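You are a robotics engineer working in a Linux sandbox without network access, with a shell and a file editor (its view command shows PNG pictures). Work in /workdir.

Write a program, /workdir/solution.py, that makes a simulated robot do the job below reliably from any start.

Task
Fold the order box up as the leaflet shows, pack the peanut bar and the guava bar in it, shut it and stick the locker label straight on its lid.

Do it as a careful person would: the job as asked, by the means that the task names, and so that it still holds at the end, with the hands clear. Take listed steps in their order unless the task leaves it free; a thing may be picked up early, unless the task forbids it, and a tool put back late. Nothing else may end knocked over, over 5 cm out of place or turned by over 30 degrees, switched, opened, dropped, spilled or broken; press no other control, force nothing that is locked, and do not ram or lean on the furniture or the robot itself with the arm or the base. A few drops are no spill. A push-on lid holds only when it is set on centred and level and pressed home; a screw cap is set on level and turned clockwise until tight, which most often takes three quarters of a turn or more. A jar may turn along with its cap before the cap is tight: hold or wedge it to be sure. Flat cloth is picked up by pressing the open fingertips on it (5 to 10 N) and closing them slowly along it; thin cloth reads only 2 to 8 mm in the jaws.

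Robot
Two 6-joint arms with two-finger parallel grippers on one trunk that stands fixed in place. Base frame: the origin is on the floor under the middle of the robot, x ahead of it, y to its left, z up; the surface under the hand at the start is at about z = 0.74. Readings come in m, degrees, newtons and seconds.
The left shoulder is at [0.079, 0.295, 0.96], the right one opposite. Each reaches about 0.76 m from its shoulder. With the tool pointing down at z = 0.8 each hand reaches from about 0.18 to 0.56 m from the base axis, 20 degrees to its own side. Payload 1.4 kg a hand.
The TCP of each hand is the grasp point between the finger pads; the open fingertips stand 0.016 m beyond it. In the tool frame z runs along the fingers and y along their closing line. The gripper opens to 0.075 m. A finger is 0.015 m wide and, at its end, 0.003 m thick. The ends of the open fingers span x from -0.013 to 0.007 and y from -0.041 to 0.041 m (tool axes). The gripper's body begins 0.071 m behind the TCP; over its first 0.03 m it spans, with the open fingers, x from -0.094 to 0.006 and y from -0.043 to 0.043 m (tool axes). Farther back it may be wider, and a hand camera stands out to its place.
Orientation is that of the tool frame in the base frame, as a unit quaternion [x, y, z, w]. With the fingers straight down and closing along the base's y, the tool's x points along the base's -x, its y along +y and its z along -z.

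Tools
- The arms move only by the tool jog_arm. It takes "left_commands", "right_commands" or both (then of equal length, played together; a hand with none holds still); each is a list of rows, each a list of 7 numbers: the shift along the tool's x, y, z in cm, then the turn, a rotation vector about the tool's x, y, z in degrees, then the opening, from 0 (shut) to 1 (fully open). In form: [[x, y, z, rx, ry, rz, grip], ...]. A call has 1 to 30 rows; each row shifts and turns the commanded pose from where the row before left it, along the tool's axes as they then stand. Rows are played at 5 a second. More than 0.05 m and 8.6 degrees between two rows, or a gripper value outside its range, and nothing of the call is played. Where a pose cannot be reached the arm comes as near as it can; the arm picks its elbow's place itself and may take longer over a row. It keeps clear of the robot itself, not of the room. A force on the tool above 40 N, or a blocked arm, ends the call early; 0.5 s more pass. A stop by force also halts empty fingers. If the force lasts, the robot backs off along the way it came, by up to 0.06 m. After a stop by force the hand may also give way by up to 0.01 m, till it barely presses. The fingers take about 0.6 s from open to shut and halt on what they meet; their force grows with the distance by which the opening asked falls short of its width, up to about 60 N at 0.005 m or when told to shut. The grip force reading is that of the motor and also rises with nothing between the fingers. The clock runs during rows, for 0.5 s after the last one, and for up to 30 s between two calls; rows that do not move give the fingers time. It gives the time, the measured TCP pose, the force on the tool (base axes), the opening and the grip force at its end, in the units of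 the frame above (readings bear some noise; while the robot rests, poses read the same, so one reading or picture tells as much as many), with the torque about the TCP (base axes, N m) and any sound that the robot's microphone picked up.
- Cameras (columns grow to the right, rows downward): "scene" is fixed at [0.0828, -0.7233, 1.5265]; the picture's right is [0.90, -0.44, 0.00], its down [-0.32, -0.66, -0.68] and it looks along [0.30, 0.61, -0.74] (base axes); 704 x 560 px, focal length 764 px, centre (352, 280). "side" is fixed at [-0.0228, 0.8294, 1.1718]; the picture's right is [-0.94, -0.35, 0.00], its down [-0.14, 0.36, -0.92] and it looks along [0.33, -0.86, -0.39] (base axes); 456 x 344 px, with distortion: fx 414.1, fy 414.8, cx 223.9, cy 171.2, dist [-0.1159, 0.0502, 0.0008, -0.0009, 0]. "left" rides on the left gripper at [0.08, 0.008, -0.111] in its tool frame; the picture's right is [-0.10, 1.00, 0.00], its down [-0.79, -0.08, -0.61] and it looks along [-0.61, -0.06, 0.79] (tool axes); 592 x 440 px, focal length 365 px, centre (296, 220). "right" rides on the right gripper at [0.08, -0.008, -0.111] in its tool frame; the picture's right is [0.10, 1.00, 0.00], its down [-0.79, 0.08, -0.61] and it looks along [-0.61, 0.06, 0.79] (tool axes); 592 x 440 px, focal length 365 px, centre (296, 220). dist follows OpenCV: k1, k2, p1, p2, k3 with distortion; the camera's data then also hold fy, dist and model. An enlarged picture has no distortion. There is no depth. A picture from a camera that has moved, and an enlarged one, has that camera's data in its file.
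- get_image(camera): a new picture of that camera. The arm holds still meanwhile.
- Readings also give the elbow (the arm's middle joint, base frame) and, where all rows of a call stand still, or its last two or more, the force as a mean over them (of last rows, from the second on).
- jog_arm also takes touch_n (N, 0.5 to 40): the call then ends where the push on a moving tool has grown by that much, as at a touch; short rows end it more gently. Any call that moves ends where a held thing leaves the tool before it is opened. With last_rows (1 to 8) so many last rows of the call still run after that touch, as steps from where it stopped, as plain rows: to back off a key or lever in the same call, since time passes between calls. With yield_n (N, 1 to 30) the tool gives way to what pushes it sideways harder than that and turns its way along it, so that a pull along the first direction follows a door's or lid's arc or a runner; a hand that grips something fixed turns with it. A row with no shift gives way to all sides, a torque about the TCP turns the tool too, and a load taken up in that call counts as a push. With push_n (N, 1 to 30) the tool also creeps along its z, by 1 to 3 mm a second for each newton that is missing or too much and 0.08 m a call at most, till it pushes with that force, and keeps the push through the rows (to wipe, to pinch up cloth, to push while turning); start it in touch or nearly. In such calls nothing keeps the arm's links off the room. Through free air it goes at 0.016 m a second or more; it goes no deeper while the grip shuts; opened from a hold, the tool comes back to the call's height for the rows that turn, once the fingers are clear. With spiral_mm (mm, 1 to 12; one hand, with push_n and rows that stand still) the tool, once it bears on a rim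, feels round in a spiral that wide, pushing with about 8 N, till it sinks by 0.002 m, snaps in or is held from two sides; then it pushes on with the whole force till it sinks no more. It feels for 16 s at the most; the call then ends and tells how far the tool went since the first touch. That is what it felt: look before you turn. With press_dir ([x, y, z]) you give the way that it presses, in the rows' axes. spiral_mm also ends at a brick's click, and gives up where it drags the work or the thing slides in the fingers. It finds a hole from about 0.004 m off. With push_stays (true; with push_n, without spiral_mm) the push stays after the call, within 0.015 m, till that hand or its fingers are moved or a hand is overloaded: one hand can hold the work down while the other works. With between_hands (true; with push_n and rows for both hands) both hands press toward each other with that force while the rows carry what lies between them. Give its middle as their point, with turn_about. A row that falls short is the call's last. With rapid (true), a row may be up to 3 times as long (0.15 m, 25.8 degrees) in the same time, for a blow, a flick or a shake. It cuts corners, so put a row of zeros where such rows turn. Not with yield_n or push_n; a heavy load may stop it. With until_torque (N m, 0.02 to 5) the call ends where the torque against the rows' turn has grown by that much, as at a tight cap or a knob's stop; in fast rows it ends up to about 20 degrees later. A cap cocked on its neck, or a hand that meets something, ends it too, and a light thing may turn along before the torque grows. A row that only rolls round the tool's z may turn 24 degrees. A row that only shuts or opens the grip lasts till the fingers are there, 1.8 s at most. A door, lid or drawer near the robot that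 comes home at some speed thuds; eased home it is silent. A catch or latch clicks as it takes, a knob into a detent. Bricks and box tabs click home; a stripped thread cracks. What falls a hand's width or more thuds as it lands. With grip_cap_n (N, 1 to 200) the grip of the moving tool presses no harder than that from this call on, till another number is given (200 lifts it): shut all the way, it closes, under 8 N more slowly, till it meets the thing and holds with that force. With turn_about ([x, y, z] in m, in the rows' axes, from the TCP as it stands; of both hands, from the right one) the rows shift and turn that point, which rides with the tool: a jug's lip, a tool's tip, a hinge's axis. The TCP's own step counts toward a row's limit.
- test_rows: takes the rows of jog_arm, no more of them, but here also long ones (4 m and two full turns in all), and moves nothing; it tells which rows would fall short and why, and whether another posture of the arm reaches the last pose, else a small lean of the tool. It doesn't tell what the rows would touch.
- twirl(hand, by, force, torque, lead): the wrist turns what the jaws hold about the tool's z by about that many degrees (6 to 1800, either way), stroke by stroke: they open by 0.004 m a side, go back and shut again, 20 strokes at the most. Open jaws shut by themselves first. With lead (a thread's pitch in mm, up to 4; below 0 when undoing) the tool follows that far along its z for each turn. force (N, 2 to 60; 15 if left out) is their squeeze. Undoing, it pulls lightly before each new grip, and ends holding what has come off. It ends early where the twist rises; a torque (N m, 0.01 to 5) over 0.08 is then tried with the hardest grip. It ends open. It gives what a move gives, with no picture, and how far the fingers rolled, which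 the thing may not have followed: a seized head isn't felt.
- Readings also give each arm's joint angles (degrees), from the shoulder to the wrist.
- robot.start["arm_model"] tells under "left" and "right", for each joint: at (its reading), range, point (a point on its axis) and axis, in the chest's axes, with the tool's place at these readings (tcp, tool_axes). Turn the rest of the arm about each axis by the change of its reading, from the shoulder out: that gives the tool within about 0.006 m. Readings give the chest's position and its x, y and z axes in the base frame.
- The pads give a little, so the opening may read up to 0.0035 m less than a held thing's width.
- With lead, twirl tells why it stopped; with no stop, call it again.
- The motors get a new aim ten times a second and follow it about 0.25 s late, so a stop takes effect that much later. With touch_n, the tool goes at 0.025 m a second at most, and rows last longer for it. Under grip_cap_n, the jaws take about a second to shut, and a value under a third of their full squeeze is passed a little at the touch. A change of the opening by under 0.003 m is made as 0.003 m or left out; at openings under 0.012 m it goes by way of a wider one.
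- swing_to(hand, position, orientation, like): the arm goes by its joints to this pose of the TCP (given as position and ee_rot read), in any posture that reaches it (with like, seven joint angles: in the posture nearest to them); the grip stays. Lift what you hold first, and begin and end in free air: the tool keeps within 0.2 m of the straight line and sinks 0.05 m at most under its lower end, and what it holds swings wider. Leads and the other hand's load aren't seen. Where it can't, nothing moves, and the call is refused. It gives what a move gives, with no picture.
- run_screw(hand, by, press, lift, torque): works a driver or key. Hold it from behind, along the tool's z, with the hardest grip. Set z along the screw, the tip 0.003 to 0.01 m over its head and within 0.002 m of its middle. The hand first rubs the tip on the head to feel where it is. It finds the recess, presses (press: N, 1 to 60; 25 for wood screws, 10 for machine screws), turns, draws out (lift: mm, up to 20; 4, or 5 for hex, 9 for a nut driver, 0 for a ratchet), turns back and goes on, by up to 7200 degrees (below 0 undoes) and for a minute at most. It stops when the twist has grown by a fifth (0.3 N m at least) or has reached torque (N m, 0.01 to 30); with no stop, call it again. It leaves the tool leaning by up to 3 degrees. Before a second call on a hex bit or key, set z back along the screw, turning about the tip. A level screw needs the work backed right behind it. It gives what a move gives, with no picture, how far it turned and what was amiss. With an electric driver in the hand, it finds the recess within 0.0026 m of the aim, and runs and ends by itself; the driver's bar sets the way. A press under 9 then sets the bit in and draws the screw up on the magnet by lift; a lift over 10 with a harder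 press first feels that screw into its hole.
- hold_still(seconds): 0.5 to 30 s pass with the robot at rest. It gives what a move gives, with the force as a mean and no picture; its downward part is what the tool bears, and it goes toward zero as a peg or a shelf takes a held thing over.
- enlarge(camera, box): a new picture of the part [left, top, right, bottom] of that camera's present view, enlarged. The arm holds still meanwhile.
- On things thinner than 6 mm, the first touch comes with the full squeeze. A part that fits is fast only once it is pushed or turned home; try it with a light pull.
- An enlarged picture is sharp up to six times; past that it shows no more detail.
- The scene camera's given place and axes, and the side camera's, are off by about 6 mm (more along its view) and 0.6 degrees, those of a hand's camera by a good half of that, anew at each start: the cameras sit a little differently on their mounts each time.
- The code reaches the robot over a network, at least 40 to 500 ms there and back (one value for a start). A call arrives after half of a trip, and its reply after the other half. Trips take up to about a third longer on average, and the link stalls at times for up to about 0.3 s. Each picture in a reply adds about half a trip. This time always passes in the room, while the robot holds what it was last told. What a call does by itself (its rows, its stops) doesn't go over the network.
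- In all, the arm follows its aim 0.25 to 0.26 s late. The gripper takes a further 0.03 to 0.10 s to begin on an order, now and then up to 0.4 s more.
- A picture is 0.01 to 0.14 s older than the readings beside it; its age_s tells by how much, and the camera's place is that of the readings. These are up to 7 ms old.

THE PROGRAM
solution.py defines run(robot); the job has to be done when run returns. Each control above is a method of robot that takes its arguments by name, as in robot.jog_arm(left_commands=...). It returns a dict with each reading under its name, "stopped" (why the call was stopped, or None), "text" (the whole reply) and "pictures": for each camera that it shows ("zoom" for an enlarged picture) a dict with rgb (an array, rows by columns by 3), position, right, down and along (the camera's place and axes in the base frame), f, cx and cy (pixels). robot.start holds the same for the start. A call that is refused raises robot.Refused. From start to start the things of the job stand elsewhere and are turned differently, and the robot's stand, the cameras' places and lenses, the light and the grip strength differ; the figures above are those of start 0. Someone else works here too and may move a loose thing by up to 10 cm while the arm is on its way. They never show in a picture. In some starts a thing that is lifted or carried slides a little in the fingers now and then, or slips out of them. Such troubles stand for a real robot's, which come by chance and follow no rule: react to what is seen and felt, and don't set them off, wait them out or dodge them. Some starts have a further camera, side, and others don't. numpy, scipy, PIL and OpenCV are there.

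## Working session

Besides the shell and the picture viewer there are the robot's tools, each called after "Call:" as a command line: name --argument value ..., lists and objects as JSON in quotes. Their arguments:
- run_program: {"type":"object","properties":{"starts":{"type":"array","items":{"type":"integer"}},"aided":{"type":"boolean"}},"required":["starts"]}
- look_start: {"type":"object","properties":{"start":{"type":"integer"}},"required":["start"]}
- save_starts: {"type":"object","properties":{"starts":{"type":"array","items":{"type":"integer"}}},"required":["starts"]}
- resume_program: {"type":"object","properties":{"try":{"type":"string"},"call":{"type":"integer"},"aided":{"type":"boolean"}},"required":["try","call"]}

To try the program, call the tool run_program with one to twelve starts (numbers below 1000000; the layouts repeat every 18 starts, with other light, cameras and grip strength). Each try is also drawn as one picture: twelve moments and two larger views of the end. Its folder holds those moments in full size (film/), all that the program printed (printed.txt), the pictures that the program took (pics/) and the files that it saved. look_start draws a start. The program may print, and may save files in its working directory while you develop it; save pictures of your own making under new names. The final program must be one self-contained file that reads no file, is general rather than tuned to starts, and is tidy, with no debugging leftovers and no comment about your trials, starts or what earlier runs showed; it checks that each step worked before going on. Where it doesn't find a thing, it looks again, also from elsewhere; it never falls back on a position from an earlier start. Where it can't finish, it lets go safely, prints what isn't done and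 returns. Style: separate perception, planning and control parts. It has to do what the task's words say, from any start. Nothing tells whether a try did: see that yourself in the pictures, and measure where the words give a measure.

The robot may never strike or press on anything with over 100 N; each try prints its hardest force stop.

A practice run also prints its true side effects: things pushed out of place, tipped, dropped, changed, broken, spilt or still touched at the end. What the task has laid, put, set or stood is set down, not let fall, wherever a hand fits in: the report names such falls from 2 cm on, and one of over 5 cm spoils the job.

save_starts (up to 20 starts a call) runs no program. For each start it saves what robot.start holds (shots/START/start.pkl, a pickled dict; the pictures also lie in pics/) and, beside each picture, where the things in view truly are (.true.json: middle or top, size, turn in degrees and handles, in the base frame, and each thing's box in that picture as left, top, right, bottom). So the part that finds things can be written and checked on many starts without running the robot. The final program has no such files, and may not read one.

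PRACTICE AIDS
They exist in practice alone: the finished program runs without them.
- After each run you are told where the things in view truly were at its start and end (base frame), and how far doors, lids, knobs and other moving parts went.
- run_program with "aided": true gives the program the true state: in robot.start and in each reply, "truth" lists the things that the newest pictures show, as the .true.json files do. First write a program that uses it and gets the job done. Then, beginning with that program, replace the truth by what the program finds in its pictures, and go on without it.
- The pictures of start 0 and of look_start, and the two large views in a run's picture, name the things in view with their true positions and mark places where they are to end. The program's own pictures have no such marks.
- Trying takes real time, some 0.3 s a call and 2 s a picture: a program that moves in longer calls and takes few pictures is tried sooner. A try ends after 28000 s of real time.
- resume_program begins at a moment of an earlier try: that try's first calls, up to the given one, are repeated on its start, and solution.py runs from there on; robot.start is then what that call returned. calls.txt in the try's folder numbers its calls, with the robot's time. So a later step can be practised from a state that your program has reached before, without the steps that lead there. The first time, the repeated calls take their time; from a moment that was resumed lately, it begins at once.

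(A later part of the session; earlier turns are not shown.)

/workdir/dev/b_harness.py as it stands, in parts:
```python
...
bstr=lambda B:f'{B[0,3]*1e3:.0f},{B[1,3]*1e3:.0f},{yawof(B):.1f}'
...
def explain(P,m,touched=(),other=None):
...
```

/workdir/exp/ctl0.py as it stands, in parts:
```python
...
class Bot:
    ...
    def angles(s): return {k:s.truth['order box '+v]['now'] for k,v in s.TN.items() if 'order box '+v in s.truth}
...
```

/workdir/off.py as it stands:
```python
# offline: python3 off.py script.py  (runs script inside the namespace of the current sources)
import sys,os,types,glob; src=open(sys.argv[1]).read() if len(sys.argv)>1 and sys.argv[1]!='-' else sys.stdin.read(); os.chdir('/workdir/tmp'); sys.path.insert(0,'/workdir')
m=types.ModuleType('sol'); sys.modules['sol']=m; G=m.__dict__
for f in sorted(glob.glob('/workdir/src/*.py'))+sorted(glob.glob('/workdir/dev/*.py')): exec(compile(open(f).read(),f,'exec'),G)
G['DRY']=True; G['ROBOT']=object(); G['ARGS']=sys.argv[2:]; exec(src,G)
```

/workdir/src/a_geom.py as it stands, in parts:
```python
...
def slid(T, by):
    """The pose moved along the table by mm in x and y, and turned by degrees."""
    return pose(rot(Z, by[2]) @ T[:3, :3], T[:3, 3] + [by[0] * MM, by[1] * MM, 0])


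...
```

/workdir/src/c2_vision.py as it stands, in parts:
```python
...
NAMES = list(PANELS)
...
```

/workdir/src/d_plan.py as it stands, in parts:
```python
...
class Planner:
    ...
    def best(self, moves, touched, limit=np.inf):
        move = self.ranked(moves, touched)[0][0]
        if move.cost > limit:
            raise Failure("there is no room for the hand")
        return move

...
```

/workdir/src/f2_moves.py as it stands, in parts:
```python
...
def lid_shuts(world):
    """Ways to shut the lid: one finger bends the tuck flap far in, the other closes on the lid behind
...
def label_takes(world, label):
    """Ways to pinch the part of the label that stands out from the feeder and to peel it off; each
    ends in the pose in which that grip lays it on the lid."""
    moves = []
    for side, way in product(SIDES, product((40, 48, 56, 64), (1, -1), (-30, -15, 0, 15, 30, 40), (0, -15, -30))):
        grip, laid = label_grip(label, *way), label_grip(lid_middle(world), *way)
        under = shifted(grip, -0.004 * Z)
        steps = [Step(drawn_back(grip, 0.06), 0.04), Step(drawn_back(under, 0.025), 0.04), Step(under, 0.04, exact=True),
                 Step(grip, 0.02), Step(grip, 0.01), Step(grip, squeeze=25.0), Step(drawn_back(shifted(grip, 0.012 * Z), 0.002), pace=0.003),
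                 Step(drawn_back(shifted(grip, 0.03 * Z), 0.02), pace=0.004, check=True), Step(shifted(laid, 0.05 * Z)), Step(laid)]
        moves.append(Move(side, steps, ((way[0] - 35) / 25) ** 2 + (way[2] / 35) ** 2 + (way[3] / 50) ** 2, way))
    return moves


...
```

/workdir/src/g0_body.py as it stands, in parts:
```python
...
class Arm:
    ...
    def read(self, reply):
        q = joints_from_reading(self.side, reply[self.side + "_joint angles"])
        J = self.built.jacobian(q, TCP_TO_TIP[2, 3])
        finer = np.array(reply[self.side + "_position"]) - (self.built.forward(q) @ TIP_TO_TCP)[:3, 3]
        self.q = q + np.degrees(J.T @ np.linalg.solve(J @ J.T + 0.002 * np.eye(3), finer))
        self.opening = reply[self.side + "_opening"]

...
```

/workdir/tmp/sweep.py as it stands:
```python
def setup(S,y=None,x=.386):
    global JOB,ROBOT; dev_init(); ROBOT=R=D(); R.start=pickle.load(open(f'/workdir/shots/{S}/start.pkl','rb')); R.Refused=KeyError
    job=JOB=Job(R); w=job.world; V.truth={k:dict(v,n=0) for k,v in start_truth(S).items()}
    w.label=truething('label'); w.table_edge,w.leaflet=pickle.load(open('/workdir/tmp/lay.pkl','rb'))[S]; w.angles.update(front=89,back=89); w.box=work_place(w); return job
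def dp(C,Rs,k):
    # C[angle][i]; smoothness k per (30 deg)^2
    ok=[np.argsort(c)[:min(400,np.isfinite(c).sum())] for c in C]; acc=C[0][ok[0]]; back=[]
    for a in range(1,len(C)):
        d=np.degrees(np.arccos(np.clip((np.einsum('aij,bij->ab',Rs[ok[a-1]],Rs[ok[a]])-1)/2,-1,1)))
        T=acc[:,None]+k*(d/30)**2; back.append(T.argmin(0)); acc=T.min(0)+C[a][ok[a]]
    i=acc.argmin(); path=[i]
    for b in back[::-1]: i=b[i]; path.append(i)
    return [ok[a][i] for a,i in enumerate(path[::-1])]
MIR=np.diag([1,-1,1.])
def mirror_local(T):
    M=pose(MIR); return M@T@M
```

```bash
cd /workdir && python3 sm.py 088 2 13 0 7 6 | cut -c1-2600
```

```text
S0: [2]; #116 front_wall_folds L c0.4; front=138 lfe=-7 rfe=-7; front=141 lfe=-13 rfe=-13; front=145 lfe=-22(!-10) rfe=-22; front=148 lfe=-30 rfe=-30; front=89 lfe=-17 rfe=-17; [3]; #153 back_wall_folds L c3.2; back=141(!133) lid=2(!13) lbe=-10(!90) rbe=-10(!-2); back=146 lbe=-20 rbe=-20; back=149 lbe=-30 rbe=-30; back=90 lbe=-18 rbe=-18(!-25); [4]; #190 ear_folds L c1.1; back=77? lbe=90 lw=-4; [5]; #204 ear_folds L c1.2 lbe:2@10; lw=0?; front=83? lid=-1? lfe=93 lw=-4; [6]; #218 ear_folds R c1.0; box 374,34,5.7 back=74? lw=0? rbe=85; [7]; #237 ear_folds R c0.4; lw=-4; lw=0? rfe=94; [8]; [9]; [10]; [11]; [12]; #251 side_lifts L c0.2; lo=23; #271 front_wall_folds L c-0.3; front=85; #280 back_wall_folds L c1.4; box 375,35,5.7 lw=-4; back=90; #296 side_rolls L c7.9 lid:3@10 lw:3@9 tuck:1@14; lw=0?; box 377,33,5.7 front=87? back=86? lfe=90 lw=-4 lo=90 lt=78(!33) li=101(!66); #312 top_presses L 10 c0.5; back=88 lfe=90(!97); heard: click, click; lfe=90(!101) lbe=90(!97) lt=89(!63) li=90(!110); [13]; #326 side_lifts R c0.2; box 377,39,5.5 ro=21?; #344 side_rolls R c0.9; stopped in row 11 (left hand): the force on the tool passed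 ; **13@362 stopped in row 11 (left hand): limit at 40 N ; stopped in row 3 (right hand): the held thing left the tool; box 376,47,6.1 rfe=90 rbe=78? ro=90 rt=70 ri=110?; #374 box_returns L c0.0; box 382,31,0.4; #387 side_rolls R c0.5; lt=94 li=86; lw=0? rbe=90(!79) rt=78 ri=101; #407 top_presses R 10 c0.5; li=90?; heard: click, click; front=89 back=89 rfe=90(!84) rt=89 ri=90; **15@461 the guava bar slipped out of the fingers; **19@675 the label doesn't stay where it is; **19@700 the label doesn't stay where it is; **19@700 EXC; FINAL label 1,-2,58 yaw 13 tilt 2 lw=99 lt=93 li=86 rw=101; 1286s real 2271 cpu 104 pics 369
S6: [2]; #127 front_wall_folds L c0.3; front=137 lfe=-6 rfe=-6; front=141 lfe=-13 rfe=-13; front=144 lfe=-20 rfe=-20; front=147 lfe=-28 rfe=-28; front=88 lfe=-13 rfe=-13(!-8); [3]; #165 back_wall_folds R c3.1; back=142 lbe=-10(!-2) rbe=-10; back=146 lfe=-16? lbe=-21 rbe=-21; back=149 lbe=-31 rbe=-31; back=90 lfe=-13 lbe=-20 rbe=-20(!-25); [4]; #202 box_returns L c0.0; box 388,92,0.1 back=88; #218 ear_folds L c1.6 lw:5@7; lfe=-16?; box 400,85,-7.3 back=81? lfe=-13 lbe=78; [5]; #240 box_returns L c0.0; lw=3; box 385,91,-0.4; #256 ear_folds L c0.5; lfe=-16?; lfe=-13 lw=0?; front=83 lfe=95; [6]; #274 ear_folds R c1.3; lw=3; box 383,93,-1.2 back=75? rbe=92; [7]; #295 ear_folds R c1.0 rbe:2@10; lw=0? rfe=94; [8]; #307 ear_folds L c2.8 lfe:-5@4; lw=3; lfe=91 lbe=92; [9]; [10]; [11]; [12]; #327 side_lifts L c0.2; lw=0?; lo=24; #346 front_wall_folds L c-0.3; front=86; #355 front_wall_folds L c-0.3; front=88; #364 back_wall_folds L c2.1; lw=3; back=90; #380 side_rolls L c2.3 tuck:-1@14; lbe=90 lo=90 lt=78(!58) li=101(!58); #396 top_presses L 10 c0.5; heard: click, click; lfe=90(!129) lbe=90(!116) lt=89 li=90; [13]; #410 side_lifts R c0.9; ro=25; #430 side_rolls R c1.2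; lt=94 li=86; rfe=90(!95) ro=90 rt=78 ri=101; #453 top_presses R 10 c0.5; lt=90? li=90?; heard: click, click; rfe=90(!128) rbe=90(!115) rt=89(!75) ri=90(!104); **19@659 out of reach; **19@671 out of reach; **19@686 out of reach; **19@686 EXC; FINAL label 11,-356,73 yaw -35 tilt 0 rw=102; 1319s real 2316 cpu 109 pics 346
S7: [2]; #154 front_wall_folds R c0.3; front=139 lfe=-9 rfe=-9; front=142 lfe=-16 rfe=-16; front=147 lfe=-28 rfe=-28(!-22); front=152 lfe=-48(!-36) rfe=-48(!134); front=94 lfe=-39 rfe=-39; [3]; #191 back_wall_folds R c3.1; box 363,29,-7.8 back=136(!130) lid=1(!10) lbe=-2(!11); box 358,30,-9.2 rbe=-4(!9); box 354,31,-10.5 back=139 lbe=-6; box 346,33,-12.8 E4.5,0.7,1.9 front=94(!101) lfe=-44? rfe=-36? rbe=-6(!4); box 340,34,-14.9 lfe=-39? rfe=-40?; back=140 lbe=-9; lbe=-12 rbe=-12; back=144 lbe=-15 rbe=-15; box 338,35,-15.5 back=130 lbe=-4 rbe=-4; [4]; #256 box_returns L c11.0 lid:-14@2 tuck:-11@0; look 0.50 back=84(!131); box 383,28,0.6 back=82; #276 ear_folds L c1.9 lw:4@7; front=92?; back=75? lbe=92; [5]; #297 ear_folds L c1.1 margin5; front=84? lfe=94; [6]; #309 ear_folds R c1.2; box 383,29,0.1 rbe=93; [7]; #329 ear_folds R c0.7 margin7; back=74?; front=86? rfe=91; [8]; [9]; [10]; [11]; [12]; #341 side_lifts L c0.2; lo=24; #362 front_wall_folds L c-0.3; box 381,28,0.3; #371 back_wall_folds R c1.9; back=85; #387 back_wall_folds R c3.4; #396 side_rolls L c1.9; box 384,30,0.3; heard: click, click; box 383,27,0.2 lfe=90(!98) lo=90 lt=81 li=98; #419 top_presses L 10 c0.5; front=88 back=88; box 385,29,0.4 lfe=90(!108) lbe=90(!107) lt=89(!77) li=90(!104); [13]; #435 side_lifts R c0.2; ro=16 rt=15; #452 side_rolls R c0.5; lt=92; stopped in row 13 (right hand): the held thing left the tool; heard: click, click; look 0.25 E5.3,3.2,1.8 TILT23 li=86 rbe=90 ro=90 rt=81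 ri=98; #481 top_presses R 10 c0.5; stopped in row 4 (right hand): the held thing left the tool; box 386,23,-1.8 li=90?; box 390,24,-0.6 rfe=90(!82) rt=91(!73) ri=88(!103); **14@514 the peanut bar isn't in the fingers; **18@678 the tuck flap isn't inside the front wall; **18@707 the box doesn't stay where it is; **18@736 the box doesn't stay where it is; **18@736 EXC; 1191s real 2136 cpu 121 pics 402
```

```bash
cd /workdir && python3 sm.py 088 19 19 0 12 6 8 | sed 's/\*\*[0-9]@[^;]*;//g; s/\*\*1[0-8]@[^;]*;//g' | cut -c1-900; cat > tmp/lab.py <<'E'
exec(open('/workdir/tmp/sweep.py').read())
for S in range(18):
    j=setup(S); w=j.world; w.angles.update({n:90. for n in NAMES if n!='bottom'}); o=[]
    M=label_takes(w,w.label)
    for f in (lambda n:n[2]==0 and n[3]==0,lambda n:n[2]==0,lambda n:True):
        try: m=j.planner.best([m for m in M if f(m.note)],['feeder','lid']); o.append(explain(j.planner,m,['feeder','lid']))
        except Failure: o.append('-')
    print(S,bstr(w.label),'y%.0f'%(w.box[1,3]*1e3),' | '.join(x if i==0 or x!=o[i-1] else '=' for i,x in enumerate(o)))
E
python3 off.py tmp/lab.py
```

```text
S0:   [19]; #600 label_takes R c1.3; spot right label 272,-394,15.5 E4.7,0.5,-0.4; li=90?; #614 beside L c0.1; #626 label_rubs L 0 c0.0; box 401,33,-1.4 lid=91(!86); box 395,-19,-1.6 lid=91(!86) lw=99 li=86; spot scene label None; spot side label 398,-26,11.7 E2.6,-4.8,0.9; spot left label 399,-28,11.4 E4.3,-6.8,0.5; spot right label 394,-11,11.0 E-1.2,10.0,0.1; lid=91(!85) tuck=88(!94) lt=90? li=90?; #654 label_takes R c1.2; spot right label None; spot scene label 389,-36,11.1 E-6.2,-14.4,0.2; #660 label_takes L c0.2; spot left label None; spot scene label None; spot side label 377,14,11.9 E-17.6,35.1,1.1; #669 label_takes R c0.8; spot right label None; spot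 scene label 389,-37,11.5 E-5.7,-15.5,0.7; **19@675 the label doesn't stay where it is; lid=91(!85); #683 label_takes R c1.2; spot right label None; spot scene label 389,-36,11.1 E-6.2,-14.5,0.3; #689 label_takes L c0.2; spot left la
S6: [19]; #655 label_takes L c0.0; spot left label 403,-281,-37.4 E8.0,-8.9,1.0; left hand out of reach, approached as far as the arm can: ro; **19@659 out of reach; lid=91(!85) tuck=85?; #667 label_takes L c0.0; spot left label 403,-280,-37.6 E7.5,-7.2,0.8; left hand out of reach, approached as far as the arm can: ro; **19@671 out of reach; lid=91(!85); #679 label_takes L c0.0; spot left label 402,-279,-36.9 E6.4,-6.2,1.4; left hand out of reach, approached as far as the arm can: ro; **19@686 out of reach; **19@686 EXC; FINAL label 11,-356,73 yaw -35 tilt 0 rw=102; 1319s real 2316 cpu 109 pics 346
S8: [19]; #723 label_takes R c0.5; spot right label 449,-334,20.1 E0.1,-0.8,-0.1; lid=91(!84); #736 beside L c0.2; right hand out of reach, approached as far as the arm can: r; **19@750 out of reach; right hand out of reach, approached as far as the arm can: r; right hand out of reach, approached as far as the arm can: r; **19@760 EXC; FINAL label 2,-0,57 yaw -9 tilt 2 lw=102 rw=101; 1295s real 2416 cpu 106 pics 362
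S12:  [19]; #604 label_takes R c0.0; spot right label 569,-231,19.1 E3.5,1.3,-0.0; #618 beside L c0.1; #632 label_rubs L 0 c0.0; lid=91(!85) tuck=88(!94); box 385,-26,-1.3 lid=91(!86); spot scene label None; spot side label None; spot left label None; spot right label None; lid=91(!85) tuck=88(!95) lw=104?; #663 label_takes R c0.0; spot right label None; spot scene label None; spot side label None; spot right label None; spot right label None; spot right label None; spot right label None; spot right label None; spot left label None; spot left label None; spot left label None; spot left label None; spot left label None; spot left label None; **19@705 the label isn't seen; lid=91(!85); #713 label_takes R c0.0; spot right label None; spot scene label None; spot side label None; spot right label None; spot right label None; spot right label None; spot right label None; spot right label None;
0 268,-398,16.0 y30 - | = | R (56, 1, 15, -30) c1.5  margin7
1 440,-245,-1.0 y105 R (40, -1, 0, 0) c0.0  | = | =
2 495,-291,0.0 y65 R (40, -1, 0, 0) c0.0  | = | =
3 464,-288,38.0 y80 - | = | R (40, 1, 30, 0) c0.9 
4 524,-265,-33.0 y35 R (40, -1, 0, 0) c0.0  | = | =
5 490,-283,12.0 y70 R (40, -1, 0, 0) c0.0  | = | =
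6 399,-270,-38.0 y90 L (40, 1, 0, 0) c0.0  | = | =
7 565,-361,-29.0 y30 R (40, -1, 0, 0) c0.0  | = | =
8 448,-336,20.0 y40 - | = | R (48, -1, -15, 0) c0.5 
9 355,-359,-17.0 y30 R (56, -1, 0, 0) c0.7  | = | R (48, -1, -15, 0) c0.5 
10 383,-280,30.0 y105 - | = | R (40, 1, 30, -15) c0.9 
11 376,-263,12.0 y105 R (56, -1, 0, 0) c0.7  | = | R (48, -1, -15, 0) c0.6 
12 559,-233,19.0 y40 R (40, -1, 0, 0) c0.0  | = | =
13 522,-417,-13.0 y30 R (40, -1, 0, 0) c0.0  | = | =
14 542,-297,-20.0 y30 R (40, -1, 0, 0) c0.0  | = | =
15 603,-264,-2.0 y30 R (40, -1, 0, 0) c0.0  | = | =
16 474,-346,39.0 y40 - | = | R (40, 1, 30, 0) c0.8 
17 405,-236,-4.0 y105 R (40, -1, 0, 0) c0.1  | = | =
```

```bash
cd /workdir && cat > tmp/lab.py <<'E'
exec(open('/workdir/tmp/sweep.py').read())
src=open('/workdir/src/f2_moves.py').read().replace("(-30, -15, 0, 15, 30, 40), (0, -15, -30)","(0,), (0, -15, -30,-45,15,30,45)"); exec(src)
for S in (0,3,8,9,10,11,16):
    j=setup(S); w=j.world; w.angles.update({n:90. for n in NAMES if n!='bottom'}); B=w.box; print(S,bstr(w.label))
    for yaw in (15,30,45,60):
        w.box=slid(B,(0,0,yaw)); o=[]
        for ang,ways,t in ((dict(lid=90,tuck=90),lambda:label_takes(w,w.label),['feeder','lid']),(dict(lid=0,tuck=100),lambda:lid_shuts(w),['tuck','lid'])):
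            w.angles.update(ang)
            try: m=j.planner.best(ways(),t); o.append(explain(j.planner,m,t))
            except Failure: o.append('-')
        print('  ',yaw,' | '.join(o))
E
python3 off.py tmp/lab.py
```

```text
0 268,-398,16.0
   15 R (56, 1, 0, -30) c1.3  margin7 | L 25 c1.0 front:1@8
   30 R (56, 1, 0, -30) c1.1  | L 25 c1.0 front:1@8
   45 R (56, 1, 0, -30) c1.1  | L 25 c1.0 front:1@8
   60 R (56, 1, 0, -30) c1.1  | L 25 c1.0 front:1@8
3 464,-288,38.0
   15 R (40, 1, 0, -15) c1.4  margin1 | L 25 c1.0 front:1@8
   30 R (40, 1, 0, 0) c0.1  | L 25 c1.0 front:1@8
   45 R (40, 1, 0, 0) c0.0  | L 25 c1.0 front:1@8
   60 R (40, 1, 0, 0) c0.0  | L 15 c1.2 front:2@8
8 448,-336,20.0
   15 R (48, -1, 0, 15) c0.4  | L 25 c1.0 front:1@8
   30 R (40, 1, 0, 0) c0.0  | L 25 c1.0 front:1@8
   45 R (40, 1, 0, 0) c0.0  | L 25 c1.0 front:1@8
   60 R (40, 1, 0, 0) c0.0  | L 25 c1.0 front:1@8
9 355,-359,-17.0
   15 R (40, -1, 0, 15) c0.3  margin8 | L 25 c1.0 front:1@8
   30 R (40, -1, 0, 15) c0.3  margin8 | L 25 c1.0 front:1@8
   45 R (40, -1, 0, 15) c0.3  margin8 | L 25 c1.0 front:1@8
   60 R (40, -1, 0, 15) c0.3  margin8 | L 25 c1.0 front:1@8
10 383,-280,30.0
   15 R (56, -1, 0, 15) c1.0  margin7 | L 25 c1.0 front:1@8
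   30 R (40, 1, 0, -15) c0.1  | L 25 c1.0 front:1@8
   45 R (40, 1, 0, 0) c0.0  | L 25 c1.0 front:1@8
   60 R (40, 1, 0, 0) c0.0  | L 15 c1.2 front:2@8
11 376,-263,12.0
   15 L (40, 1, 0, 30) c0.4  | L 25 c1.0 front:1@8
   30 R (40, 1, 0, -15) c0.2  | L 25 c1.0 front:1@8
   45 R (40, 1, 0, -15) c0.2  | L 25 c1.0 front:1@8
   60 R (40, 1, 0, -15) c0.2  | L 25 c1.0 front:1@8
16 474,-346,39.0
   15 R (40, 1, 0, -15) c0.7  margin4 | L 25 c1.0 front:1@8
   30 R (40, 1, 0, 0) c0.0  | L 25 c1.0 front:1@8
   45 R (40, 1, 0, 0) c0.0  | L 25 c1.0 front:1@8
   60 R (40, 1, 0, 0) c0.0  | L 25 c1.0 front:1@8
```

```bash
cd /workdir && grep -A12 "== 19" runs/088_start8/log.txt | cut -c1-200; grep -n "^7[45][0-9] " runs/088_start8/calls.txt | cut -c1-260 | tail -18; ls runs/088_start8 | grep -v ck_ | tr '\n' ' '; grep FINAL runs/088_start12/log.txt
```

```text
723 1240s == 19 label (real 2309 cpu 105)
723 1240s  # label_takes R (48, -1, -15, 0) c0.5 
726 1247s    spot right label 449,-334,20.1 E0.1,-0.8,-0.1
736 1261s    look 0.85 lid=91(!84)
736 1261s  #  beside L (-30, 12, 40) c0.2 
748 1282s   >> right hand out of reach, approached as far as the arm can: row 13 (row 13: the arm would meet the other arm; s
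750 1284s   FAIL a move ended early: out of reach ['stick_label', 'lead', 'follow', '_play']
753 1288s   >> right hand out of reach, approached as far as the arm can: row 3 (row 3: the arm would meet the other arm; sho
758 1293s   >> right hand out of reach, approached as far as the arm can: row 1 (row 1: the arm would meet the other arm; sho
760 1295s EXC Failure('a move ended early: out of reach') [('attempt', 2196), ('free_hands', 2209), ('withdraw', 1938), ('lead', 1954), ('follow', 1784), ('_play', 1815)]
762 1295s FINAL label 2,-0,57 yaw -9 tilt 2 lw=102 rw=101
762 1295s end real 2416 cpu 106 pics 362
742:742 1273.2 s jog_arm
743:743 1274.3 s jog_arm
744:744 1275.3 s jog_arm
745:745 1276.8 s jog_arm
746:746 1277.8 s jog_arm
747:747 1279.3 s jog_arm
748:748 1282.5 s jog_arm
749:749 1283.4 s swing_to
750:750 1284.3 s swing_to
751:751 1285.2 s jog_arm
752:752 1286.6 s jog_arm
753:753 1287.9 s jog_arm
754:754 1288.7 s swing_to
755:755 1289.6 s swing_to
756:756 1290.5 s jog_arm
757:757 1292.1 s jog_arm
758:758 1293.0 s jog_arm
759:759 1293.8 s swing_to
calls.txt film film.png log.txt looks.pkl pics printed.txt solution.py 756 1324s FINAL label 162,-207,-2 yaw 15 tilt 180 rw=102
```

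```bash
cd /workdir && ls runs/088_start8/film | tail -4; python3 - <<'E'
import cv2,glob,numpy as np
f=sorted(glob.glob('/workdir/runs/088_start8/film/*.png'))[-2:]
g=sorted(glob.glob('/workdir/runs/088_start12/film/*.png'))[-1:]
ims=[cv2.imread(x) for x in f+g]; ims=[cv2.resize(i,(int(i.shape[1]*400/i.shape[0]),400)) for i in ims]; cv2.imwrite('/workdir/tmp/m.png',np.hstack(ims))
E
```

```text
08_799s.png
09_988s.png
10_1155s.png
11_1295s.png
```

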